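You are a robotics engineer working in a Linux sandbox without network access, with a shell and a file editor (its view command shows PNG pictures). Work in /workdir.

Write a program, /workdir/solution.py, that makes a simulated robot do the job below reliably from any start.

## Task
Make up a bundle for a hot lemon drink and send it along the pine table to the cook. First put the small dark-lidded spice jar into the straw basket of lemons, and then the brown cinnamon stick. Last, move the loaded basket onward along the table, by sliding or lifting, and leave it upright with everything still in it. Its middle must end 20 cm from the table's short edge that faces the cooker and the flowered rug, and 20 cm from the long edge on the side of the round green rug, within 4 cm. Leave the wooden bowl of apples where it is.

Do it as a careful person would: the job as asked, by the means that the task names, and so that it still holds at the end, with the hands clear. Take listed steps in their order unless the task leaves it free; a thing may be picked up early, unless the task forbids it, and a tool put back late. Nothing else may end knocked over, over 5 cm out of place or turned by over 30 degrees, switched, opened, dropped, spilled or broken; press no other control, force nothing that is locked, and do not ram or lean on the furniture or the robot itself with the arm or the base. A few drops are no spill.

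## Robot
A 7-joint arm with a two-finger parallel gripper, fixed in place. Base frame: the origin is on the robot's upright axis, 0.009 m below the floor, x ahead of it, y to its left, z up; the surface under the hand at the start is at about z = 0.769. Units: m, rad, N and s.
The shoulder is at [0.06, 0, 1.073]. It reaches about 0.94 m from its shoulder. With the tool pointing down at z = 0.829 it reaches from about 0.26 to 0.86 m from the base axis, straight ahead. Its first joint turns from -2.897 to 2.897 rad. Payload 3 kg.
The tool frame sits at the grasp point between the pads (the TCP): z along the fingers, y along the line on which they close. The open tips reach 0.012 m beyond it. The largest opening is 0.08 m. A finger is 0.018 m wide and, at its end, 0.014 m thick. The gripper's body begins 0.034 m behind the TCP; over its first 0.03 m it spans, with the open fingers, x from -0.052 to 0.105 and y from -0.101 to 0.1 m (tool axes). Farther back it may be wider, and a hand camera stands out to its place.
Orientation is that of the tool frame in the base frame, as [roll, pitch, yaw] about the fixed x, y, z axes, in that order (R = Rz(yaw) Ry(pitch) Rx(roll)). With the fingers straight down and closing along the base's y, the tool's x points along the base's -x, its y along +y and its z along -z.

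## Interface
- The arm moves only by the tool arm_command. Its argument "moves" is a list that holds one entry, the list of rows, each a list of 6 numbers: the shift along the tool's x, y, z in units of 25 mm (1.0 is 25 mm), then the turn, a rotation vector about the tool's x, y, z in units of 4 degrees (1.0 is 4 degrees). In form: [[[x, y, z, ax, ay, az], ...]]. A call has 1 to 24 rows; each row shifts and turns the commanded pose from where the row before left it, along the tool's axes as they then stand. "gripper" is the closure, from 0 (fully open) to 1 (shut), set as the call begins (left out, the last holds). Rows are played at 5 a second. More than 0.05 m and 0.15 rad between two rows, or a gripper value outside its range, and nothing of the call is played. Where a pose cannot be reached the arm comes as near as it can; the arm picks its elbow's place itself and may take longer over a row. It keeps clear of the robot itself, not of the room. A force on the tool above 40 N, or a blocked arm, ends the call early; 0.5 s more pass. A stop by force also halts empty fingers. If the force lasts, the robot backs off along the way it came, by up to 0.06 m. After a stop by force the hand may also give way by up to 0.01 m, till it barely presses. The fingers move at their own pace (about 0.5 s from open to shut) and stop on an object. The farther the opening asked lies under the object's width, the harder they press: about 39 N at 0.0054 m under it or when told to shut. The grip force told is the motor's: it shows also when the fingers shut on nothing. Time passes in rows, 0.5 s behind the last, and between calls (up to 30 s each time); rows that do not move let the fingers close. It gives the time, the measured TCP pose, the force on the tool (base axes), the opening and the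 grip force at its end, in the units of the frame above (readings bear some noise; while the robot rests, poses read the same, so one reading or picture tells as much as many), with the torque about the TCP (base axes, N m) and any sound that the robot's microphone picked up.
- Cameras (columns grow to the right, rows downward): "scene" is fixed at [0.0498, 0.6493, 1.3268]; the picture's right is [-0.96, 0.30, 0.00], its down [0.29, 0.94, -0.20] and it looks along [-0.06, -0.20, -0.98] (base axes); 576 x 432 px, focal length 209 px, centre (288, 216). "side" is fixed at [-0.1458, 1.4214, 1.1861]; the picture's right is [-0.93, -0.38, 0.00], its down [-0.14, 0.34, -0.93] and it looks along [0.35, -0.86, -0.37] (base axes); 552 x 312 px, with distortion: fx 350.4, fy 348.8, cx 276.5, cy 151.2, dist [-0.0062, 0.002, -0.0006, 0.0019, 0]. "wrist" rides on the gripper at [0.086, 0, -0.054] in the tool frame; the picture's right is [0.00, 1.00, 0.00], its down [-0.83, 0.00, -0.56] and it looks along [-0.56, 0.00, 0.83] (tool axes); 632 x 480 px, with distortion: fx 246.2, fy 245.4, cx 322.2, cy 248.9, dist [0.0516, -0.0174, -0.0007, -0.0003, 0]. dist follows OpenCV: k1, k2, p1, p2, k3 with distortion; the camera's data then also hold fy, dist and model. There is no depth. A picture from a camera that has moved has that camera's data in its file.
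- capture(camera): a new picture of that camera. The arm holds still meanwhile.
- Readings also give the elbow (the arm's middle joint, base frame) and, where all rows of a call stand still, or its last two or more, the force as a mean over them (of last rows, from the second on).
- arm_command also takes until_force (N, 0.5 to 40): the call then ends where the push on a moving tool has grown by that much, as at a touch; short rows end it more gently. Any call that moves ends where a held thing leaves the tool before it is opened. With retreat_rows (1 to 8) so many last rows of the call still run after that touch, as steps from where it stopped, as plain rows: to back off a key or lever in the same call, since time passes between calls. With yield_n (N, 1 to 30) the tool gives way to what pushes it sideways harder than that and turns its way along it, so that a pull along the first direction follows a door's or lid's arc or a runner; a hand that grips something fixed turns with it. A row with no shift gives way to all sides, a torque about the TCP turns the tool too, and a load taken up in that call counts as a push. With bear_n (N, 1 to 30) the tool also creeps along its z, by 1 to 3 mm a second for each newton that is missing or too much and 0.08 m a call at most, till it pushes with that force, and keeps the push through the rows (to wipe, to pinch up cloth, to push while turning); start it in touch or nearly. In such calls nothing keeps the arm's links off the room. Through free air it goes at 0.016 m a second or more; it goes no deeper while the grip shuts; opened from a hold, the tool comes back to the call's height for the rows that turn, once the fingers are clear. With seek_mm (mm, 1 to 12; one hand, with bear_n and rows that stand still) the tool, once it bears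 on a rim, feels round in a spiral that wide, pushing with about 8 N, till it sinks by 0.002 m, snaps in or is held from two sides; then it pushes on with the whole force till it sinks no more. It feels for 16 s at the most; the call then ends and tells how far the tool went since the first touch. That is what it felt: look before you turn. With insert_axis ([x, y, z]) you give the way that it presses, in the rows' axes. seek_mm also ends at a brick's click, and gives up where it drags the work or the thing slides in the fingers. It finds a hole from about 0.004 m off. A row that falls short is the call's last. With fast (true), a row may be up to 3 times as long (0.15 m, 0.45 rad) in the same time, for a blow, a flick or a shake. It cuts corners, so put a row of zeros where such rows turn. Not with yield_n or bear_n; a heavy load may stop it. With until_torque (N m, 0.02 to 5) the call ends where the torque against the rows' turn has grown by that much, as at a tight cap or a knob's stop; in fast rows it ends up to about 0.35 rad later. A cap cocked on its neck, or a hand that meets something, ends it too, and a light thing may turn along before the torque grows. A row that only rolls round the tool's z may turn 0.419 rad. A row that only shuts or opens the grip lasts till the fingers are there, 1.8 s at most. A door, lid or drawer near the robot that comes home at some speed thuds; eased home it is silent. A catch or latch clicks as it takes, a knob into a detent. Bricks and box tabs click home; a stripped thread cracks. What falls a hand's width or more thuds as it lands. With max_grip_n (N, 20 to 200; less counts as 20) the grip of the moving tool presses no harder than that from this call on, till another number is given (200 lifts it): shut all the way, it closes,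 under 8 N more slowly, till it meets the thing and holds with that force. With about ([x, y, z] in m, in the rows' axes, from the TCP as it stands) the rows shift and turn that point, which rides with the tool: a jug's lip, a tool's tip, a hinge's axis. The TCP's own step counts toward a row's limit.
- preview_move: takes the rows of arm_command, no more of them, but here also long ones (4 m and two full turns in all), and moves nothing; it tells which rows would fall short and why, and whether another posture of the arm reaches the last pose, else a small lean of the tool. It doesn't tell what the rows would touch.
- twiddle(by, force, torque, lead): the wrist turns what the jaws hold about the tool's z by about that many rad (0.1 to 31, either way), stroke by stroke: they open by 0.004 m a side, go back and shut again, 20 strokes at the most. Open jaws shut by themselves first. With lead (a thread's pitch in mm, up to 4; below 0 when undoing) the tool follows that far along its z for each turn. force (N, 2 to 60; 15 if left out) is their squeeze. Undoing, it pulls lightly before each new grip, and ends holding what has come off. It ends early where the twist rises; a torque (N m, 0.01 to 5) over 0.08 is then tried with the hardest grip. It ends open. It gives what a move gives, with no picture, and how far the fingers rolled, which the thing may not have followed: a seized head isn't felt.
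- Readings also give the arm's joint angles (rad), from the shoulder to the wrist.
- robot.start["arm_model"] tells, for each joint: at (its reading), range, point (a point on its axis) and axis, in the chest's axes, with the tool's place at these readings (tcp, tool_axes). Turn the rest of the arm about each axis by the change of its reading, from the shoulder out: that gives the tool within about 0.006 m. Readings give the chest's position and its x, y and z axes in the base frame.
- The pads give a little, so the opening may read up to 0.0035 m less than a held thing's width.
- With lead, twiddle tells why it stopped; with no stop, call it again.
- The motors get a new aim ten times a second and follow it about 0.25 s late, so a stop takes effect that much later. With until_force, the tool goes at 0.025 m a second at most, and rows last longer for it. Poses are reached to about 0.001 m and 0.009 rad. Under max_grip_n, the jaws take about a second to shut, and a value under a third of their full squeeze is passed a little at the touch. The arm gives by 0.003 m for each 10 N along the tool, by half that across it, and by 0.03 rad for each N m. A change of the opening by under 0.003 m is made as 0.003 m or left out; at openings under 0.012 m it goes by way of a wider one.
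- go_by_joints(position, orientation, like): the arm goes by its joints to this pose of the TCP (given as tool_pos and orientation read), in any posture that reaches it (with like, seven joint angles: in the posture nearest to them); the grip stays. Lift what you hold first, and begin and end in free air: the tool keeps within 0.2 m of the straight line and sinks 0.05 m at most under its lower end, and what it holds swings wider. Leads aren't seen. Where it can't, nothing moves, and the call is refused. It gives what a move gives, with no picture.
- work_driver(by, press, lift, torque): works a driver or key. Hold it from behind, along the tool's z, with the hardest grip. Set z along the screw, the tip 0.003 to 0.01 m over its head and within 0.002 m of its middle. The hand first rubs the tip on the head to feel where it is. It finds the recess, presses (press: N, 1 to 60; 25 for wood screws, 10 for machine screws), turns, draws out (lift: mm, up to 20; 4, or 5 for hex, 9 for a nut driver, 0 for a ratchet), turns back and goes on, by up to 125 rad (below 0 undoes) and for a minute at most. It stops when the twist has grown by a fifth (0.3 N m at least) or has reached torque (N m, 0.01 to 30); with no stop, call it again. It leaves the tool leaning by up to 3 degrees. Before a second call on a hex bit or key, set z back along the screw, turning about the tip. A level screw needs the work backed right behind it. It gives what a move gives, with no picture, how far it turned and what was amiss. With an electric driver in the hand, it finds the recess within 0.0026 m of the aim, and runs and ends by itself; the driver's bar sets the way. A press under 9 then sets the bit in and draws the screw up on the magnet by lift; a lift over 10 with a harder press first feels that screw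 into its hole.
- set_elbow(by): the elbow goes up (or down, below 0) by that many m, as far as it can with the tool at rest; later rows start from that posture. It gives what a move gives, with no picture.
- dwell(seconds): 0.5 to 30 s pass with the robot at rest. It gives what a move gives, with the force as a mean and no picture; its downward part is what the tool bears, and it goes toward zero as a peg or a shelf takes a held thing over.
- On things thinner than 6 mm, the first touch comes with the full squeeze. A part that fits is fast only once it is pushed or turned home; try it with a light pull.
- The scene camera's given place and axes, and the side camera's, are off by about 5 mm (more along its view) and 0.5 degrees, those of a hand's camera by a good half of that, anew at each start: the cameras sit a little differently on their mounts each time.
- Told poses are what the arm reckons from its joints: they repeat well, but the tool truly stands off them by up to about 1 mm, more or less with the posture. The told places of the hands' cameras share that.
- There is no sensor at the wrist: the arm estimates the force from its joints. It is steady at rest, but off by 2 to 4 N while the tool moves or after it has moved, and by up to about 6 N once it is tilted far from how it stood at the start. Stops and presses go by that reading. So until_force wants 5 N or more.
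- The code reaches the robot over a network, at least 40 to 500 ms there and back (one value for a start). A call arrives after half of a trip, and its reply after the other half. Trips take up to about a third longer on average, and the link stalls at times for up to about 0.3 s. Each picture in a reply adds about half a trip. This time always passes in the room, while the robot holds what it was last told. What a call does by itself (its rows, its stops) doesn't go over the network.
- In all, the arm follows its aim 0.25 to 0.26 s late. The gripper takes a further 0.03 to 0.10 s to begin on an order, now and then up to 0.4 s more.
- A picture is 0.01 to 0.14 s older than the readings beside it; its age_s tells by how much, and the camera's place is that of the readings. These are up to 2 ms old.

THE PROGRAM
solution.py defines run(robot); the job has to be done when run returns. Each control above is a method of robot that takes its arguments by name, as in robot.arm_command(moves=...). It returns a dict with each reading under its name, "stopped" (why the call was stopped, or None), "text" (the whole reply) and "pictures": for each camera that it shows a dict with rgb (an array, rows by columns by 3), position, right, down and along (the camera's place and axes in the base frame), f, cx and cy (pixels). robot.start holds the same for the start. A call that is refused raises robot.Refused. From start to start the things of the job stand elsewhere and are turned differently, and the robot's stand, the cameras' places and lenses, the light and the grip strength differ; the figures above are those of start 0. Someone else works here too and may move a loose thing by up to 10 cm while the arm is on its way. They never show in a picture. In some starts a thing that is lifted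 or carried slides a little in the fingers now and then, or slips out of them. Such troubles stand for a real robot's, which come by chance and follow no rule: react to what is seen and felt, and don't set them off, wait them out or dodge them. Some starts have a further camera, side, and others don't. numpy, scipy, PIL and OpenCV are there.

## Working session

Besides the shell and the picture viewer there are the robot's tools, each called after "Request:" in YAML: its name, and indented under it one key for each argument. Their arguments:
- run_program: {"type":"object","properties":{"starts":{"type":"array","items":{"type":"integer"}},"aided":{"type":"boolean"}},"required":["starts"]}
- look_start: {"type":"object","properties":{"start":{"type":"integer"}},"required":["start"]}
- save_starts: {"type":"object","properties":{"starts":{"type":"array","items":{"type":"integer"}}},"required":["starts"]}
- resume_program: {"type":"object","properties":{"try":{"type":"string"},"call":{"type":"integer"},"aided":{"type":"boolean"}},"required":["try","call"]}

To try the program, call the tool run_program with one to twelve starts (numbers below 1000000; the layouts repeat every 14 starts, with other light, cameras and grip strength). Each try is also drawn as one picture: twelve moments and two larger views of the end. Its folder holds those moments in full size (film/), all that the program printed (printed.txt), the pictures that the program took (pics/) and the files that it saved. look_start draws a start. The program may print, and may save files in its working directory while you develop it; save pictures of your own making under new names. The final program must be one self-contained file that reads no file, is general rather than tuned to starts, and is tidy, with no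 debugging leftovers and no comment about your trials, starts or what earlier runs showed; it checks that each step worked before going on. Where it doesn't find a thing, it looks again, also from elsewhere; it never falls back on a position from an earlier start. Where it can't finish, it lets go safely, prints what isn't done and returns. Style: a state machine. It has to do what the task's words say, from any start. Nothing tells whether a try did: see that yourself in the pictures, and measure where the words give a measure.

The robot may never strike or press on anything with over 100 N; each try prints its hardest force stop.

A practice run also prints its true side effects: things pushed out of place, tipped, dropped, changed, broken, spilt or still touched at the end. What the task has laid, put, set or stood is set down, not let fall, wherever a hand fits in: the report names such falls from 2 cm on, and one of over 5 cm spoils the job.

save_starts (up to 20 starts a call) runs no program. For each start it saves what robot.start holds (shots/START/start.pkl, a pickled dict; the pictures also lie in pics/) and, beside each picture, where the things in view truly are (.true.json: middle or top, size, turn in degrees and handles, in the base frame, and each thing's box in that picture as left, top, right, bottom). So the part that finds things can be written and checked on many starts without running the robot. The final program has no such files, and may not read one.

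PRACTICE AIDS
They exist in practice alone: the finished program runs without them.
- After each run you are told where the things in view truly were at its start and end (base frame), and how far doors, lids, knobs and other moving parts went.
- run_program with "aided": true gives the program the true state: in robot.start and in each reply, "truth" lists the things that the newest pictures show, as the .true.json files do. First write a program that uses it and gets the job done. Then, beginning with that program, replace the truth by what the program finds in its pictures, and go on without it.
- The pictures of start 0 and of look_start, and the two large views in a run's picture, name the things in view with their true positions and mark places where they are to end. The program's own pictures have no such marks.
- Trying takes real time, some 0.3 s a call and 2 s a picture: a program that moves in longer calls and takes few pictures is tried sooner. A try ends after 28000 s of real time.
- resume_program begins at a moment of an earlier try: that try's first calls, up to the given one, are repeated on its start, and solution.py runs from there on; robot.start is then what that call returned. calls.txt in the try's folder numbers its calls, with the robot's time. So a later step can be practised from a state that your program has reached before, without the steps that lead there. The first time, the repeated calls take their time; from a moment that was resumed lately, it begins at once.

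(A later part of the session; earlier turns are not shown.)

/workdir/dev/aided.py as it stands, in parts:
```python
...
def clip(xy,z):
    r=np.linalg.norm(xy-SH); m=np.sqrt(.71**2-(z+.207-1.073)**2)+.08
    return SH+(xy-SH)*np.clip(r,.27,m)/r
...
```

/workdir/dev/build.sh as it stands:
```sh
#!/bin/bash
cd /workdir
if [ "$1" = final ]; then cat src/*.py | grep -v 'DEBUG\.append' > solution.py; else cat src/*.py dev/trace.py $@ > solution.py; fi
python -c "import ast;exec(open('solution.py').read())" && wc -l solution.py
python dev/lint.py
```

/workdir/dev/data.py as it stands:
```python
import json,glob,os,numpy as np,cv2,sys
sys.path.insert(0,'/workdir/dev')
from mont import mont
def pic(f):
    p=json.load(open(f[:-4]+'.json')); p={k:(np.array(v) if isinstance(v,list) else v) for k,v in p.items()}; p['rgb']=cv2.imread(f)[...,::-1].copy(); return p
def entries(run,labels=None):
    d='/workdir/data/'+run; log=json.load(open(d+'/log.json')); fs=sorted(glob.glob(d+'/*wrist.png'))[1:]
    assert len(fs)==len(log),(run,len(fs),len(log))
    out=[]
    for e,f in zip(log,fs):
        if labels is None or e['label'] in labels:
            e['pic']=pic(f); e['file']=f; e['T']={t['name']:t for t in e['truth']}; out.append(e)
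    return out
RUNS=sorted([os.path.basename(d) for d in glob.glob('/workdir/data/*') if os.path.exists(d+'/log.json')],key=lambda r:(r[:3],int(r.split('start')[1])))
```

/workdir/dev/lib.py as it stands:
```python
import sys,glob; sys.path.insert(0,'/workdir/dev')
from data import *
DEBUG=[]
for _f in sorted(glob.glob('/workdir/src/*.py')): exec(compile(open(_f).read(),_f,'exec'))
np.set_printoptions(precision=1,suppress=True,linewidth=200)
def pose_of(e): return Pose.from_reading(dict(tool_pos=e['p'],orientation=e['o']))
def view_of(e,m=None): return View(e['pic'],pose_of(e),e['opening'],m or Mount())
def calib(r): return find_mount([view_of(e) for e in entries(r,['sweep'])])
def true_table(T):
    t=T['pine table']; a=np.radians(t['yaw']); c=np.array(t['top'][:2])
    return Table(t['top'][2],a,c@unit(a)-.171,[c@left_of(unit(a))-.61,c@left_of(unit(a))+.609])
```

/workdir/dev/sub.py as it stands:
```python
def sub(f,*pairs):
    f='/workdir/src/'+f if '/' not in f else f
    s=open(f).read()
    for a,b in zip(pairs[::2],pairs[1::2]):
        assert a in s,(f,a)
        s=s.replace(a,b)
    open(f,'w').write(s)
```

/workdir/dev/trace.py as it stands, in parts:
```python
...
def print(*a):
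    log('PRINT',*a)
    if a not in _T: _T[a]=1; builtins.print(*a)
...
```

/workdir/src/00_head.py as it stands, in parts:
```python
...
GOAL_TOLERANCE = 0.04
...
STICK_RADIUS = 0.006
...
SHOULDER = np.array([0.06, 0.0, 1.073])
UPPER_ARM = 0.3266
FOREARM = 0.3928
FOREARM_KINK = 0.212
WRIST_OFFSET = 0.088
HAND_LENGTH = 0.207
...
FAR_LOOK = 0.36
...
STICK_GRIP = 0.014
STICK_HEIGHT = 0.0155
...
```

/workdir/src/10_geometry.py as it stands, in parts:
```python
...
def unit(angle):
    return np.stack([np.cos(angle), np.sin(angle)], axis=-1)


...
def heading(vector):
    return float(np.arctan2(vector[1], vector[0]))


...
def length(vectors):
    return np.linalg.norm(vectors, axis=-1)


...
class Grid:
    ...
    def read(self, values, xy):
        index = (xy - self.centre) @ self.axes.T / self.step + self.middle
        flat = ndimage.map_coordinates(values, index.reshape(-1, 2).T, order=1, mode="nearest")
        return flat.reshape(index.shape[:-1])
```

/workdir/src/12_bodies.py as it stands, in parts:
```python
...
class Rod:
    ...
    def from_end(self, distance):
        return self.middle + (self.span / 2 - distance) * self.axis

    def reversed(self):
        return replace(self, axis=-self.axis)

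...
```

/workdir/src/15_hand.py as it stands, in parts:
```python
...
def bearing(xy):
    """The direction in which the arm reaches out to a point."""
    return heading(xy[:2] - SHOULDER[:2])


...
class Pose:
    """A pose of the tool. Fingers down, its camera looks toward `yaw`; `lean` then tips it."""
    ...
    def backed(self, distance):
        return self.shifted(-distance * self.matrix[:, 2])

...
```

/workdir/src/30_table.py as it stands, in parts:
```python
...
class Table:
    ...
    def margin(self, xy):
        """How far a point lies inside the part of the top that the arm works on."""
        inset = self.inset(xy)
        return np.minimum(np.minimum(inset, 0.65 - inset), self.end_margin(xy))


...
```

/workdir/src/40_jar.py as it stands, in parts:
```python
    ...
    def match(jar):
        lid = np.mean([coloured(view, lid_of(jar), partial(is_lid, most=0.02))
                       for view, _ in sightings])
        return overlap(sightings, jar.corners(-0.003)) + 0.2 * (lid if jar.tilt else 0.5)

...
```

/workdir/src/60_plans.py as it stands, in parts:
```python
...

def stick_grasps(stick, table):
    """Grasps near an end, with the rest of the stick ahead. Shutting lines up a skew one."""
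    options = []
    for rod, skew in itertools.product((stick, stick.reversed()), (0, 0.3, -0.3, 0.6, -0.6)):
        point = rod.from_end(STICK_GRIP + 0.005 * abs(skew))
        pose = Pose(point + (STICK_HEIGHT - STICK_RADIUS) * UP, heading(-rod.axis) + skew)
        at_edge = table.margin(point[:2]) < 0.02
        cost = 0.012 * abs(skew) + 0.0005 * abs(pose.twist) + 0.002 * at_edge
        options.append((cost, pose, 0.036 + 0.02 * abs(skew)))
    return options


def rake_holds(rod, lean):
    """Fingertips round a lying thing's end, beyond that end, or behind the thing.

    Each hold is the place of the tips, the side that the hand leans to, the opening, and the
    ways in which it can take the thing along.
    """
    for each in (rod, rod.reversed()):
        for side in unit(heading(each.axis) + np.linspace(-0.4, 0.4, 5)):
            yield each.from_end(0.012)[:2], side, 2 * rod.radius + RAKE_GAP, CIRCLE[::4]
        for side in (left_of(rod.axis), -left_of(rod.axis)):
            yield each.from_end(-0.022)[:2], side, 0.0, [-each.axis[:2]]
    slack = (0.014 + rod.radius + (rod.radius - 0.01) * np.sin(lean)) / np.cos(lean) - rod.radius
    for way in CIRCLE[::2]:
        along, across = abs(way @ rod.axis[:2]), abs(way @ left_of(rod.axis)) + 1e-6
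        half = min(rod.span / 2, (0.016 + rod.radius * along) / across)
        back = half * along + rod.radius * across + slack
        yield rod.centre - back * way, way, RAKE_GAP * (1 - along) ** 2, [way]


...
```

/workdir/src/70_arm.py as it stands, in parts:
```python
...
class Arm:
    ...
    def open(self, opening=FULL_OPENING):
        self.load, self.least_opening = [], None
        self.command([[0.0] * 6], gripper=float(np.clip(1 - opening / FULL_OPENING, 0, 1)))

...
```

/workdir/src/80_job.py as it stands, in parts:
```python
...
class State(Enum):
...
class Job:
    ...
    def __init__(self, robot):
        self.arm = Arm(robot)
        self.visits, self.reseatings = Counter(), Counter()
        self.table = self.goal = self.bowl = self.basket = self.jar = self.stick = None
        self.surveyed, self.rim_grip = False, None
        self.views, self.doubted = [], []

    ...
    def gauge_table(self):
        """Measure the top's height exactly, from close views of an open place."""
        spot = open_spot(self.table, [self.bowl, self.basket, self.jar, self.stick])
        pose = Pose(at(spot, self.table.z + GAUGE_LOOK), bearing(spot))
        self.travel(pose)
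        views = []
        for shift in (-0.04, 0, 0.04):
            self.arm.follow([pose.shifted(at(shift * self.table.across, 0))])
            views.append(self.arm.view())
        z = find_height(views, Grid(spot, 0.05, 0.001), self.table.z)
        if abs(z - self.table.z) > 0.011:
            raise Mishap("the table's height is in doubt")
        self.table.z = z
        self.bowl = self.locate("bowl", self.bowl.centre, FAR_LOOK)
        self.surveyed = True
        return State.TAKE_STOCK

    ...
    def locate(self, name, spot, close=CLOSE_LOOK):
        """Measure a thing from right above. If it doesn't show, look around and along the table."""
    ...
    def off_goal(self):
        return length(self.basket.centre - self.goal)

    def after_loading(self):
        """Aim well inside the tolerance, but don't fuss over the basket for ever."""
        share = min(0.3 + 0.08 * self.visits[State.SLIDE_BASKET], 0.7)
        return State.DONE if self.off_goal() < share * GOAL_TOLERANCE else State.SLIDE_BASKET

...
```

```bash
cd /workdir && python dev/sum.py 024 | cut -c1-250; grep -n -B14 -A6 "passed its limit" runs/024_start148/out.txt | cut -c1-220 | head -40
```

```text
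024_start147 SG.R.R.jJ>!.jUjUjU.jJ>.kK>!.kK>.B. dz [-1.0, -1.0] goal(0,-5) basket(13,-7) turn -8 bowl(0,0) clov foot 5 t0 cinn foot 3 t135 down ['0.0087', '0.0009', '0.0022']
024_start148 SG.R.R.jJ>!.jJ>.kK!.kK>!.kK>.B. dz [-1.0, -3.0] goal(1,-10) basket(-1,-9) turn 0 bowl(0,0) clov foot 4 t0 cinn foot 4 t90 down ['-0.0005', '0.0072']
024_start150 SG.R.jJ>!.jUjU.jJ>.kK>!.kK>.B. dz [-3.0, -1.5] goal(-2,-1) basket(-1,-1) turn -1 bowl(0,0) clov foot 5 t0 cinn foot 5 t90 down ['0.0024', '-0.0003', '0.0057']
024_start151 SG.R.R.jJ>!.jU.jJ>.kK>!.kKkK>.B. dz [1.0, -2.5] goal(-11,-10) basket(-8,-8) turn 4 bowl(0,0) clov foot 5 t0 cinn foot 3 t46 down ['0.0037', '-0.0002', '0.0019']
024_start153 SG.R.R.jJ>!.jJ>!.jJ>.kK>!.kK>!.kK>.B.B.B. dz [-2.0, -1.5] goal(-2,-5) basket(-6,-12) turn 17 bowl(0,0) clov foot 5 t0 cinn foot 5 t90 down ['-0.0002', '0.0016']
024_start154 SG.R.jJjJ>!.jUjU.jJ>.kK>!.kKkK>.B.B. dz [0.0, -1.0] goal(-2,-12) basket(-1,-19) turn 4 bowl(0,0) clov foot 5 t0 cinn foot 5 t0 down ['0.0038', '0.0005', '0.0044']
024_start155 SG.R.R.jJ>!.jJ>.kK>!.kK>!.kK>.B.B.B. dz [-2.0, -2.0] goal(0,-4) basket(-1,12) turn 25 bowl(0,0) clov foot 5 t0 cinn foot 5 t180 down ['-0.0008', '0.004']
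024_start156 SG.R.R.jJ>!.jJ>.kK>!.kK>.B.B.B. dz [-3.0, -2.5] goal(-9,-4) basket(-2,-24) turn 0 bowl(0,0) clov foot 5 t0 cinn foot 5 t90 down ['-0.0015', '0.0012']
175-      #109 PIC 33 [('clov', [0.471, -0.578, 0.807], 148.0, 0), ('stra', [0.462, -0.58, 0.784], -45.0, 0), ('cinn', [0.206, -0.243, 0.766], -36.0, 0)]
176-      #110 2  Pose([ 0.2393 -0.2331  0.958 ] y-60 tw-52 l0) F [-0.6, -1.2, -0.5] q [0.1 3.  0.  0.8] o 0.0795 0.1  
177-      #111 PIC 34 [('clov', [0.471, -0.578, 0.807], 148.0, 0), ('stra', [0.462, -0.58, 0.784], -45.0, 0), ('cinn', [0.206, -0.243, 0.766], -36.0, 0)]
178-    find_stick Rod([ 0.2041 -0.2422  0.763 ] h54 t90 L0.086) [[0.3469], [0.3403], [0.08441], [0.08625]] 0.5s
179-STATE TAKE_STICK 156.9
180-    reaches True  0.0s
181-    reachable [Pose([ 0.1867 -0.2657  0.7725] y54 tw73 l0), 0.036]  0.0s
182-      #113 1 {'gripper': 0.55} Pose([ 0.239  -0.2332  0.9578] y-60 tw-52 l0) F [-0.8, -1.0, -0.8] q [0.  3.  0.  0.8] o 0.036 0.0  
183-      #114 19  Pose([ 0.1866 -0.2658  0.8037] y54 tw73 l0) F [0.5, 0.0, -1.5] q [-0.7  3.   0.3  0.1] o 0.036 0.2  
184-      #115 PIC 35 [('clov', [0.471, -0.578, 0.807], 148.0, 0), ('stra', [0.462, -0.58, 0.784], -45.0, 0), ('cinn', [0.206, -0.243, 0.766], -36.0, 0)]
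185-    stick_stays True [[0.4944 0.4847 0.5143 0.5137 0.5409 0.5282 0.5262 0.5131    nan]] 0.0s
186-      #116 7 {'until_force': 7} Pose([ 0.1871 -0.265   0.7723] y53 tw73 l0) F [-0.1, 0.6, 3.1] q [-0.2  2.9  1.1  0. ] o 0.036 0.1  
187-      #117 PIC 36 [('clov', [0.471, -0.578, 0.807], 148.0, 0), ('stra', [0.462, -0.58, 0.784], -45.0, 0), ('cinn', [0.206, -0.243, 0.766], -36.0, 0)]
188-    stick_stays True [[0.4597 0.4334 0.4739 0.4949 0.5039 0.4967 0.4916 0.4869    nan]] 0.0s
189:      #118 2 {'gripper': 1.0, 'max_grip_n': 20} Pose([ 0.1857 -0.263   0.7719] y53 tw73 l0) F [-0.4, -0.3, -0.3] q [-0.1  2.9  1.1  0. ] o 0.0155 0.5 stopped in row 1: the force on the tool passed its limit at 50 N (
190:PRINT TAKE_STICK: stopped in row 1: the force on the tool passed its limit at 50 N (the readings are from after the stop); the commanded pose is now the measured one.
191-STATE RECOVER 169.0
192-      #119 4  Pose([ 0.1858 -0.2632  0.822 ] y53 tw73 l0) F [0.2, 0.6, -0.6] q [-1.5  2.9  1.3  0.6] o 0.0152 0.1  
193-STATE TAKE_STOCK 172.1
194-      #120 4  Pose([ 0.1861 -0.2637  0.9172] y53 tw73 l0) F [-0.1, -1.1, -0.4] q [-2.  3.  1.  1.] o 0.0152 0.2  
195-      #121 1 {'gripper': 0.0} Pose([ 0.1859 -0.2635  0.9164] y53 tw73 l0) F [1.0, -0.7, -0.9] q [-2.  3.  1.  1.] o 0.0799 0.0  
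196-      #122 15  Pose([ 0.4177 -0.5873  0.9581] y-56 tw-42 l0) F [-0.6, -0.2, -1.2] q [-1.3  1.5  1.1  1.4] o 0.0799 0.1  
```

```bash
cd /workdir && grep find_goal runs/024_start155/out.txt; awk '/STATE SLIDE_BASKET/{f=1} f' runs/024_start155/out.txt | grep -v "find_jar\|find_stick\|reaches True" | sed -E "s/\('clov[^)]*\), //; s/, \('cinn[^)]*\)//; s/ q \[[^]]*\]//" | grep -v " l0) F\| l1) F" | cut -c1-170 | head -90
```

```text
    find_goal [0.026  0.7769] [[[0, 0.5107], 1.222]] 0.2s
STATE SLIDE_BASKET 232.7
      #181 PIC 54 [('stra', [0.603, 0.531, 0.781], 46.0, 0)]
      #183 PIC 55 [('stra', [0.603, 0.531, 0.781], 46.0, 0)]
    find_bowl Dish([0.3851 0.6977] r0.140) [0.63] 0.1s
      #186 18  Pose([0.5732 0.405  0.8537] y165 tw82 l18) F [-0.5, -0.7, 2.4] o 0.027 0.1  
      #187 PIC 56 [('stra', [0.603, 0.531, 0.781], 46.0, 0)]
    find_basket Dish([0.5963 0.5311] r0.121) [0.4312] 0.2s
      #188 12 {'until_force': 7} Pose([0.576  0.4208 0.7975] y165 tw81 l18) F [-0.9, -1.3, 3.0] o 0.027 0.1  
      #189 2 {'gripper': 1.0, 'max_grip_n': 20} Pose([0.5759 0.4208 0.7977] y165 tw81 l17) F [0.9, 0.3, 2.1] o 0.009 25.2  
      #190 2 {'gripper': 1.0, 'max_grip_n': 200} Pose([0.5759 0.4208 0.7977] y165 tw81 l17) F [0.9, 1.7, 1.9] o 0.0087 24.5  
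      #191 10  Pose([0.4814 0.3446 0.7978] y165 tw81 l18) F [0.8, 0.3, -3.9] o 0.009 25.2  
      #192 1 {'gripper': 0.6625000000000001} Pose([0.4816 0.3445 0.7978] y165 tw81 l18) F [0.5, 0.2, 2.0] o 0.0267 0.0  
      #193 5  Pose([0.4751 0.3231 0.8644] y165 tw82 l19) F [0.2, 0.1, 1.0] o 0.0267 0.0  
STATE TAKE_STOCK 255.9
      #194 2  Pose([0.4753 0.3236 0.9136] y165 tw82 l18) F [-1.2, -0.4, 2.2] o 0.0267 0.1  
      #195 1 {'gripper': 0.0} Pose([0.4755 0.3234 0.9136] y165 tw82 l18) F [-1.4, -0.1, 2.6] o 0.0797 0.1  
      #197 PIC 57 [('stra', [0.486, 0.458, 0.781], 57.0, 0)]
      #199 PIC 58 [('stra', [0.486, 0.458, 0.781], 57.0, 0)]
    find_basket Dish([0.4879 0.4577] r0.119) [0.8221] 0.2s
STATE SLIDE_BASKET 263.7
      #201 PIC 59 [('stra', [0.486, 0.458, 0.781], 57.0, 0)]
      #203 PIC 60 [('stra', [0.486, 0.458, 0.781], 57.0, 0)]
    find_bowl Dish([0.3851 0.6969] r0.140) [0.6263] 0.1s
      #206 14  Pose([0.5995 0.3941 0.8559] y60 tw-21 l18) F [0.1, 0.7, 1.4] o 0.0267 0.1  
      #207 PIC 61 [('stra', [0.486, 0.458, 0.781], 57.0, 0)]
    find_basket Dish([0.4823 0.4563] r0.122) [0.4133] 0.2s
      #208 13 {'until_force': 7} Pose([0.5819 0.403  0.7962] y60 tw-23 l18) F [0.5, 0.1, 2.9] o 0.0267 0.1  
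      #209 2 {'gripper': 1.0, 'max_grip_n': 20} Pose([0.5821 0.4032 0.7963] y60 tw-23 l17) F [1.3, -0.3, 1.8] o 0.009 19.3  
      #210 2 {'gripper': 1.0, 'max_grip_n': 200} Pose([0.5821 0.4032 0.7962] y60 tw-23 l17) F [1.1, 0.0, 1.8] o 0.009 19.2  
      #211 10  Pose([0.4676 0.3677 0.7966] y60 tw-27 l17) F [1.4, 0.8, -5.6] o 0.0087 38.8  
      #212 10  Pose([0.3516 0.3995 0.8032] y60 tw-38 l20) F [0.6, -1.1, -6.3] o 0.0087 37.5  
      #213 10  Pose([0.2589 0.4807 0.7985] y60 tw-53 l18) F [0.4, 0.0, -6.3] o 0.0087 37.8  
      #214 10  Pose([0.198  0.5854 0.7967] y60 tw-62 l18) F [0.4, 0.4, -7.2] o 0.009 37.9  
      #215 1 {'gripper': 0.6625000000000001} Pose([0.1974 0.5863 0.7971] y60 tw-62 l18) F [-0.9, 0.3, 1.8] o 0.027 0.1  
      #216 5  Pose([0.2163 0.5747 0.8637] y60 tw-60 l18) F [-0.5, 0.8, -0.9] o 0.027 0.1  
STATE TAKE_STOCK 292.7
      #217 2  Pose([0.2162 0.5743 0.9136] y60 tw-60 l18) F [-0.4, -0.6, -0.7] o 0.027 0.1  
      #218 1 {'gripper': 0.0} Pose([0.2161 0.5744 0.9135] y60 tw-60 l18) F [0.0, -0.1, -0.8] o 0.0797 0.1  
      #220 PIC 62 [('stra', [0.1, 0.637, 0.781], 60.0, 0)]
      #222 PIC 63 [('stra', [0.1, 0.637, 0.781], 60.0, 0)]
    find_basket Dish([0.0992 0.6358] r0.121) [0.8352] 0.2s
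STATE SLIDE_BASKET 297.8
      #224 PIC 64 [('stra', [0.1, 0.637, 0.781], 60.0, 0)]
      #226 PIC 65 [('stra', [0.1, 0.637, 0.781], 60.0, 0)]
    find_bowl Dish([0.3851 0.6969] r0.140) [0.6297] 0.1s
      #229 15  Pose([0.0196 0.5344 0.8541] y142 tw3 l18) F [-0.5, -0.6, 2.5] o 0.027 0.0  
      #230 PIC 66 [('stra', [0.1, 0.637, 0.781], 60.0, 0)]
    find_basket Dish([0.0986 0.6391] r0.121) [0.4172] 0.2s
      #231 12 {'until_force': 7} Pose([0.0321 0.5469 0.7966] y143 tw5 l18) F [-2.1, -1.9, 2.9] o 0.027 0.2  
      #232 2 {'gripper': 1.0, 'max_grip_n': 20} Pose([0.0324 0.547  0.7968] y143 tw5 l17) F [1.3, -0.3, 2.9] o 0.009 18.3  
      #233 2 {'gripper': 1.0, 'max_grip_n': 200} Pose([0.0307 0.5467 0.7969] y142 tw4 l17) F [-1.0, 0.1, 2.9] o 0.0084 38.2  
      #234 10  Pose([-0.0256  0.6545  0.7968] y143 tw0 l17) F [-0.5, -3.3, -4.2] o 0.0084 38.7  
      #235 3  Pose([-0.043   0.6889  0.8036] y142 tw-1 l19) F [-1.7, -1.2, 6.0] o 0.0081 38.1  
      #236 1 {'gripper': 0.6625000000000001} Pose([-0.0432  0.6888  0.8019] y143 tw-1 l20) F [-1.8, -2.6, 1.4] o 0.0273 0.1  
      #237 6  Pose([-0.0561  0.6697  0.8677] y143 tw-2 l19) F [-0.6, -2.4, 0.9] o 0.0273 0.1  
STATE TAKE_STOCK 321.0
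      #238 2  Pose([-0.0564  0.6694  0.9128] y143 tw-2 l19) F [-0.1, -1.1, -0.2] o 0.0273 0.1  
      #239 1 {'gripper': 0.0} Pose([-0.0564  0.6695  0.9129] y143 tw-2 l19) F [-0.4, -1.0, 0.1] o 0.08 0.1  
      #241 PIC 67 [('stra', [0.014, 0.787, 0.781], 70.0, 0)]
      #243 PIC 68 [('stra', [0.014, 0.787, 0.781], 70.0, 0)]
    find_basket Dish([0.0146 0.7858] r0.121) [0.8712] 0.2s
PRINT The jar and the stick are in the basket, which stands 1.4 cm from the cook's place.
```

```bash
cd /workdir && for s in 156 153; do grep find_goal runs/024_start$s/out.txt; awk '/STATE SLIDE_BASKET/{f=1} f' runs/024_start$s/out.txt | grep "STATE SLIDE\|PIC\|200}\|0.6625" | sed -E "s/\('clov[^)]*\), //; s/, \('cinn[^)]*\)//; s/ q \[[^]]*\]//; s/#[0-9]+ PIC [0-9]+//" | uniq | cut -c1-150; done; python dev/sum.py 018 019 020 021 022 023 024 | grep -o "\.B[.B!]* dz.*turn [-0-9]*"
```

```text
    find_goal [-0.0142  0.7695] [[[0, 0.4879], 1.244]] 0.2s
STATE SLIDE_BASKET 242.6
       [('stra', [0.575, 0.577, 0.792], 50.0, 0)]
      #161 1 {'gripper': 0.6625000000000001} Pose([0.2741 0.7031 1.1238] y68 tw-50 l0) F [0.7, 0.4, 0.2] o 0.0269 0.0  
       [('stra', [0.575, 0.577, 0.792], 50.0, 0)]
      #166 2 {'gripper': 1.0, 'max_grip_n': 200} Pose([0.5457 0.4673 0.8083] y164 tw76 l17) F [3.7, -1.3, 3.0] o 0.0087 28.8  
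      #168 1 {'gripper': 0.6625000000000001} Pose([0.4633 0.3786 0.8085] y165 tw77 l19) F [0.9, 0.1, 1.4] o 0.0269 0.0  
       [('stra', [0.479, 0.489, 0.792], 57.0, 0)]
STATE SLIDE_BASKET 278.6
       [('stra', [0.479, 0.489, 0.792], 57.0, 0)]
      #181 1 {'gripper': 0.6625000000000001} Pose([0.2742 0.7026 1.1225] y68 tw-50 l0) F [1.7, -0.5, 0.2] o 0.0272 0.1  
       [('stra', [0.479, 0.489, 0.792], 57.0, 0)]
      #186 2 {'gripper': 1.0, 'max_grip_n': 200} Pose([0.5718 0.4328 0.8074] y60 tw-26 l17) F [1.5, 0.7, 0.9] o 0.0087 24.7  
      #192 1 {'gripper': 0.6625000000000001} Pose([0.1408 0.6237 0.8096] y60 tw-68 l18) F [1.3, 0.2, 0.5] o 0.0266 0.0  
       [('stra', [0.045, 0.676, 0.792], 60.0, 0)]
STATE SLIDE_BASKET 319.6
      #201 1 {'gripper': 0.6625000000000001} Pose([0.0113 0.656  0.9635] y91 tw-48 l0) F [1.4, 0.8, 0.5] o 0.0272 0.1  
       [('stra', [0.045, 0.676, 0.792], 60.0, 0)]
      #206 2 {'gripper': 1.0, 'max_grip_n': 200} Pose([0.0009 0.573  0.8066] y158 tw17 l17) F [1.3, 2.1, 4.5] o 0.0087 28.1  
      #208 1 {'gripper': 0.6625000000000001} Pose([-0.0563  0.6684  0.8072] y157 tw12 l17) F [2.1, -0.8, 1.0] o 0.0274 0.0  
       [('stra', [0.005, 0.762, 0.792], 49.0, 0)]
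    find_goal [0.0483 0.7583] [[[0, 0.5043], 1.251]] 0.2s
STATE SLIDE_BASKET 314.9
       [('stra', [0.619, 0.521, 0.794], 45.0, 0)]
      #195 1 {'gripper': 0.6625000000000001} Pose([0.3314 0.6773 1.128 ] y63 tw-50 l0) F [0.8, 0.0, 0.5] o 0.0268 0.1  
       [('stra', [0.619, 0.521, 0.794], 45.0, 0)]
      #200 2 {'gripper': 1.0, 'max_grip_n': 200} Pose([0.592  0.415  0.8119] y165 tw82 l17) F [-0.7, 0.6, 0.2] o 0.0084 28.6  
      #203 1 {'gripper': 0.6625000000000001} Pose([0.4798 0.3236 0.813 ] y165 tw83 l18) F [-0.1, 0.6, 0.9] o 0.0272 0.0  
       [('stra', [0.484, 0.434, 0.794], 57.0, 0)]
STATE SLIDE_BASKET 355.5
       [('stra', [0.484, 0.434, 0.794], 57.0, 0)]
      #216 1 {'gripper': 0.6625000000000001} Pose([0.3314 0.6768 1.1279] y63 tw-50 l0) F [1.8, -1.0, 0.7] o 0.0272 0.1  
       [('stra', [0.484, 0.434, 0.794], 57.0, 0)]
      #221 2 {'gripper': 1.0, 'max_grip_n': 200} Pose([0.5813 0.3898 0.8112] y67 tw-14 l17) F [-0.1, 1.4, -0.1] o 0.0084 27.5  
      #225 1 {'gripper': 0.6625000000000001} Pose([0.2679 0.5072 0.8131] y68 tw-45 l18) F [1.5, 0.3, 0.4] o 0.0264 0.1  
       [('stra', [0.163, 0.534, 0.794], 67.0, 0)]
STATE SLIDE_BASKET 394.5
       [('stra', [0.163, 0.534, 0.794], 67.0, 0)]
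      #238 1 {'gripper': 0.6625000000000001} Pose([0.3314 0.6774 1.1286] y63 tw-50 l0) F [0.4, -0.3, 0.6] o 0.0264 0.1  
       [('stra', [0.163, 0.534, 0.794], 67.0, 0)]
      #243 2 {'gripper': 1.0, 'max_grip_n': 200} Pose([0.0562 0.5168 0.8121] y98 tw-38 l17) F [2.0, -0.1, 2.6] o 0.0084 28.3  
      #247 1 {'gripper': 0.6625000000000001} Pose([-0.0582  0.7433  0.8129] y98 tw-46 l17) F [1.1, -1.2, 0.4] o 0.0272 0.1  
       [('stra', [0.05, 0.751, 0.794], 62.0, 0)]
.B.B.B. dz [-1.0, -1.0] goal(-2,-3) basket(-3,2) turn 7
.B. dz [-5.0, -1.5] goal(-5,1) basket(-14,3) turn 5
.B. dz [-3.0, -1.5] goal(-2,-3) basket(-15,-3) turn 7
.B.B.B. dz [-1.0, -0.5] goal(-4,-5) basket(-2,2) turn 15
.B. dz [-2.0, -1.5] goal(-6,-1) basket(9,-2) turn -7
.B. dz [-2.0, -1.5] goal(0,-4) basket(-1,-2) turn 0
.B.B.B.B. dz [-3.0, -2.5] goal(-1,-9) basket(0,-6) turn 0
.B. dz [-1.0, -1.0] goal(-8,-4) basket(-13,2) turn 6
.B. dz [-1.0, -2.0] goal(-7,-7) basket(-6,-5) turn 1
.B. dz [1.0, -1.0] goal(0,-6) basket(2,-2) turn 0
.B. dz [-3.0, -2.0] goal(-3,-7) basket(-17,-5) turn 7
.B. dz [-3.0, -1.5] goal(-7,-3) basket(-2,-2) turn -1
.B.B.B. dz [-1.0, -4.5] goal(-6,-4) basket(-5,2) turn 15
.B.B!. dz [-1.0, -2.0] goal(-10,-9) basket(-23,-6) turn 9
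.B.B. dz [-2.0, -2.0] goal(1,-11) basket(-9,-10) turn 7
.B.B. dz [-1.0, -1.5] goal(-1,-7) basket(4,-14) turn 1
.B. dz [-1.0, -1.5] goal(-8,-8) basket(0,-3) turn -2
.B!.B!.B. dz [-3.0, -2.5] goal(-5,-5) basket(-7,-8) turn 1
.B. dz [-1.0, -1.0] goal(-5,-4) basket(-7,-2) turn 1
.B. dz [-1.0, -1.0] goal(-1,-6) basket(5,-3) turn 0
.B. dz [-1.0, -1.5] goal(3,-7) basket(-7,-8) turn 4
.B. dz [-3.0, -2.5] goal(-5,-4) basket(-6,-6) turn 1
.B. dz [-1.0, -3.0] goal(-10,-7) basket(-7,-7) turn -1
.B. dz [-1.0, -2.0] goal(-3,-5) basket(-9,-5) turn 4
.B. dz [-1.0, -2.5] goal(-4,-3) basket(-5,-3) turn 1
.B. dz [-2.0, -2.5] goal(-3,-12) basket(-1,-9) turn 0
.B. dz [-2.0, -2.0] goal(-3,-8) basket(-4,-7) turn 0
.B.B.B.B. dz [-1.0, -3.0] goal(-3,-7) basket(-6,-11) turn 22
.B. dz [-1.0, -1.0] goal(-3,-6) basket(-5,-5) turn 1
.B. dz [-3.0, -1.5] goal(-2,0) basket(11,-3) turn -7
.B. dz [-1.0, -2.0] goal(-10,-7) basket(-20,-6) turn 8
.B.B.B. dz [0.0, -2.5] goal(-4,-10) basket(0,-15) turn 4
.B.B.B.B. dz [-3.0, -1.5] goal(-5,-4) basket(-4,-2) turn 0
.B. dz [-1.0, -2.5] goal(0,-10) basket(-1,-8) turn 0
.B. dz [1.0, -2.0] goal(0,-11) basket(-9,-12) turn 5
.B.B. dz [-1.0, -2.5] goal(-5,-9) basket(-2,-14) turn 6
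.B. dz [-1.0, -1.0] goal(0,-5) basket(13,-7) turn -8
.B. dz [-1.0, -3.0] goal(1,-10) basket(-1,-9) turn 0
.B. dz [-3.0, -1.5] goal(-2,-1) basket(-1,-1) turn -1
.B. dz [1.0, -2.5] goal(-11,-10) basket(-8,-8) turn 4
.B.B.B. dz [-2.0, -1.5] goal(-2,-5) basket(-6,-12) turn 17
.B.B. dz [0.0, -1.0] goal(-2,-12) basket(-1,-19) turn 4
.B.B.B. dz [-2.0, -2.0] goal(0,-4) basket(-1,12) turn 25
.B.B.B. dz [-3.0, -2.5] goal(-9,-4) basket(-2,-24) turn 0
```

```bash
cd /workdir/dev && python - <<'E'
from lib import *
import re
def bend(self):
    root = self.backed(HAND_LENGTH).position - SHOULDER
    pitch = self.lean @ unit(heading(root))
    wrist = np.array([length(root[:2]), root[2]]) + WRIST_OFFSET * unit(np.pi - pitch)
    stretch = length(wrist)
    corner = np.arccos((FOREARM**2 + stretch**2 - UPPER_ARM**2) / (2 * FOREARM * stretch))
    return round(float(heading(wrist) - corner - FOREARM_KINK + np.pi / 2 + pitch),2),round(float(stretch),3)
for d in (.24,.26,.28,.3,.32,.34,.36,.4):
    print(d,[bend(Pose(np.array([.06+d,0,.773]),0,np.array([l,0]))) for l in (0,.05,.1,.15,.2)],'jar',bend(Pose(np.array([.06+d,0,.825]),0)))
# smallest wrist joint readings at grips in all runs
R=[]
for d in sorted(glob.glob('/workdir/runs/0[12]*')):
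    try: L=open(d+'/out.txt').read().split('\n')
    except: continue
    for l in L:
        m=re.match(r'STATE (\w+)',l)
        if m: st=m.group(1)
        m=re.search(r'Pose\(\[([^\]]+)\].* q \[([^\]]+)\]',l)
        if m:
            p=np.array(m.group(1).split(),float); q=np.array(m.group(2).split(),float)
            if len(q)==4 and q[3]<=.1 or 'passed its limit' in l: R.append((d[14:],st,round(float(length(p[:2]-SHOULDER[:2])),2),'STOP '+re.search(r'at (\d+) N',l).group(1) if 'passed its' in l else ''))
for r,n in Counter(R).items(): print(r,n)
E
```

```text
0.24 [(-0.16, 0.178), (-0.06, 0.185), (0.02, 0.193), (0.11, 0.201), (0.19, 0.211)] jar (0.15, 0.157)
0.26 [(-0.11, 0.196), (-0.02, 0.203), (0.06, 0.211), (0.14, 0.22), (0.22, 0.229)] jar (0.16, 0.177)
0.28 [(-0.07, 0.213), (0.01, 0.221), (0.1, 0.23), (0.18, 0.239), (0.26, 0.248)] jar (0.17, 0.196)
0.3 [(-0.04, 0.232), (0.05, 0.24), (0.13, 0.248), (0.21, 0.257), (0.29, 0.267)] jar (0.19, 0.216)
0.32 [(0.0, 0.25), (0.09, 0.258), (0.17, 0.267), (0.24, 0.276), (0.32, 0.286)] jar (0.2, 0.236)
0.34 [(0.04, 0.269), (0.12, 0.277), (0.2, 0.286), (0.28, 0.296), (0.35, 0.305)] jar (0.22, 0.255)
0.36 [(0.07, 0.287), (0.15, 0.296), (0.23, 0.305), (0.31, 0.315), (0.38, 0.325)] jar (0.25, 0.275)
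0.4 [(0.14, 0.326), (0.22, 0.334), (0.3, 0.344), (0.37, 0.354), (0.45, 0.364)] jar (0.29, 0.315)
('010_start0', 'TAKE_STICK', 0.49, '') 1
('010_start0', 'TAKE_STICK', 0.55, '') 3
('010_start0', 'TAKE_STICK', 0.48, '') 4
('010_start6', 'TAKE_STICK', 0.38, '') 2
('012_start11', 'TAKE_STICK', 0.38, '') 4
('012_start11', 'SLIDE_BASKET', 0.54, '') 1
('012_start11', 'SLIDE_BASKET', 0.52, '') 2
('013_start2', 'SLIDE_BASKET', 0.54, '') 1
('013_start2', 'SLIDE_BASKET', 0.44, '') 1
('013_start2', 'SLIDE_BASKET', 0.39, '') 1
('013_start2', 'SLIDE_BASKET', 0.4, '') 2
('013_start35', 'SLIDE_BASKET', 0.44, '') 1
('013_start35', 'SLIDE_BASKET', 0.52, '') 1
('014_start100', 'SLIDE_BASKET', 0.54, '') 1
('014_start100', 'SLIDE_BASKET', 0.44, '') 1
('014_start100', 'SLIDE_BASKET', 0.39, '') 3
('014_start100', 'SLIDE_BASKET', 0.4, '') 2
('014_start100', 'SLIDE_BASKET', 0.38, '') 1
('014_start100', 'TAKE_STOCK', 0.38, '') 2
('014_start100', 'TAKE_STOCK', 0.41, '') 5
('014_start100', 'RECOVER', 0.41, '') 10
('014_start100', 'SLIDE_BASKET', 0.37, '') 1
('014_start100', 'SLIDE_BASKET', 0.45, '') 1
('014_start100', 'SLIDE_BASKET', 0.55, '') 1
('014_start101', 'SLIDE_BASKET', 0.52, '') 1
('014_start101', 'SLIDE_BASKET', 0.42, '') 1
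('014_start101', 'SLIDE_BASKET', 0.38, '') 3
('014_start101', 'SLIDE_BASKET', 0.39, '') 2
('014_start101', 'SLIDE_BASKET', 0.37, '') 8
('014_start101', 'TAKE_STOCK', 0.37, '') 2
('014_start101', 'TAKE_STOCK', 0.41, '') 3
('014_start101', 'RECOVER', 0.41, '') 7
('014_start101', 'RECOVER', 0.35, '') 3
('014_start101', 'SLIDE_BASKET', 0.46, '') 1
('014_start101', 'SLIDE_BASKET', 0.56, '') 1
('014_start104', 'TAKE_STICK', 0.38, '') 2
('014_start106', 'TAKE_STICK', 0.3, '') 2
('014_start106', 'TAKE_STICK', 0.29, '') 1
('014_start109', 'TAKE_STICK', 0.38, '') 2
('014_start109', 'SLIDE_BASKET', 0.52, '') 1
('014_start109', 'SLIDE_BASKET', 0.42, '') 1
('014_start109', 'SLIDE_BASKET', 0.37, '') 2
('014_start109', 'SLIDE_BASKET', 0.39, '') 2
('014_start109', 'TAKE_STOCK', 0.37, '') 1
('014_start109', 'TAKE_STOCK', 0.36, '') 1
('014_start109', 'TAKE_STOCK', 0.41, '') 4
('014_start109', 'RECOVER', 0.41, '') 3
('014_start109', 'RECOVER', 0.4, '') 5
('014_start109', 'SLIDE_BASKET', 0.36, '') 1
('014_start109', 'SLIDE_BASKET', 0.38, '') 2
('014_start109', 'SLIDE_BASKET', 0.45, '') 1
('014_start109', 'SLIDE_BASKET', 0.55, '') 1
('018_start100', 'SLIDE_BASKET', 0.52, '') 2
('018_start106', 'TAKE_STICK', 0.3, '') 1
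('018_start106', 'TAKE_STICK', 0.29, '') 2
('018_start109', 'TAKE_STICK', 0.38, '') 2
('018_start109', 'SLIDE_BASKET', 0.55, '') 1
('018_start109', 'SLIDE_BASKET', 0.52, '') 2
('018_start114', 'SLIDE_BASKET', 0.52, '') 2
('018_start118', 'TAKE_STICK', 0.38, '') 2
('019_start120', 'TAKE_STICK', 0.29, '') 1
('019_start120', 'TAKE_STICK', 0.3, '') 2
('019_start123', 'TAKE_STICK', 0.38, '') 4
('019_start123', 'SLIDE_BASKET', 0.56, '') 2
('019_start127', 'SLIDE_BASKET', 0.57, '') 2
('020_start128', 'SLIDE_BASKET', 0.52, '') 2
('020_start132', 'TAKE_STICK', 0.38, '') 2
('020_start134', 'TAKE_STICK', 0.3, '') 2
('020_start134', 'TAKE_STICK', 0.29, '') 1
('021_start137', 'TAKE_STICK', 0.38, '') 2
('022_start143', 'SLIDE_BASKET', 0.54, '') 2
('022_start146', 'TAKE_STICK', 0.37, '') 2
('023_start141', 'SLIDE_BASKET', 0.55, '') 2
('023_start142', 'SLIDE_BASKET', 0.56, '') 2
('023_start148', 'TAKE_STICK', 0.29, '') 3
('023_start151', 'STOW_JAR', 0.6, '') 2
('023_start151', 'RECOVER', 0.6, '') 5
('023_start152', 'SLIDE_BASKET', 0.55, '') 3
('024_start148', 'TAKE_STICK', 0.29, '') 2
('024_start148', 'TAKE_STICK', 0.29, 'STOP 50') 1
('024_start151', 'TAKE_STICK', 0.38, '') 2
('024_start151', 'TAKE_STICK', 0.51, '') 2
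('024_start153', 'SLIDE_BASKET', 0.55, '') 1
('024_start153', 'SLIDE_BASKET', 0.53, '') 2
('024_start155', 'SLIDE_BASKET', 0.54, '') 2
('024_start156', 'SLIDE_BASKET', 0.55, '') 2
```

```bash
cd /workdir/dev && python - <<'E'
from sub import sub
s=open('/workdir/src/60_plans.py').read()
old=s[s.index('def stick_grasps'):s.index('def rake_holds')]
sub('60_plans.py',old,'''def stick_grasps(stick, table):
    """Grasps near an end, with the rest of the stick ahead. Shutting lines up a skew one.

    Close to the robot, leaning outward keeps the wrist off the end of its range.
    """
    options = []
    for rod, skew in itertools.product((stick, stick.reversed()), (0, 0.3, -0.3, 0.6, -0.6)):
        point = rod.from_end(STICK_GRIP + 0.005 * abs(skew))
        at_edge = table.margin(point[:2]) < 0.02
        for lean in {0.0, float(np.clip(1.8 * (0.35 - length((point - SHOULDER)[:2])), 0, 0.15))}:
            pose = Pose(point, heading(-rod.axis) + skew, lean * unit(bearing(point)))
            pose = pose.backed(STICK_HEIGHT - STICK_RADIUS + 0.006 * lean)
            cost = 0.012 * abs(skew) + 0.0005 * abs(pose.twist) + 0.002 * at_edge - 0.03 * lean
            options.append((cost, pose, 0.036 + 0.02 * abs(skew)))
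    return options


''')
sub('80_job.py','''        share = min(0.3 + 0.08 * self.visits[State.SLIDE_BASKET], 0.7)
''','''        share = min(0.35 + 0.07 * self.repeats["basket"], 0.65)
''','''            self.bowl = self.locate("bowl", self.bowl.centre, FAR_LOOK)
        width''','''            self.bowl = self.locate("bowl", self.bowl.centre, FAR_LOOK)
        self.repeats["basket"] += self.off_goal() < GOAL_TOLERANCE
        width''')
s=open('/workdir/src/80_job.py').read().replace('reseatings','repeats'); open('/workdir/src/80_job.py','w').write(s)
E
cd ..; dev/build.sh
```

```text
1797 solution.py
undefined set() set()
unused set()
```

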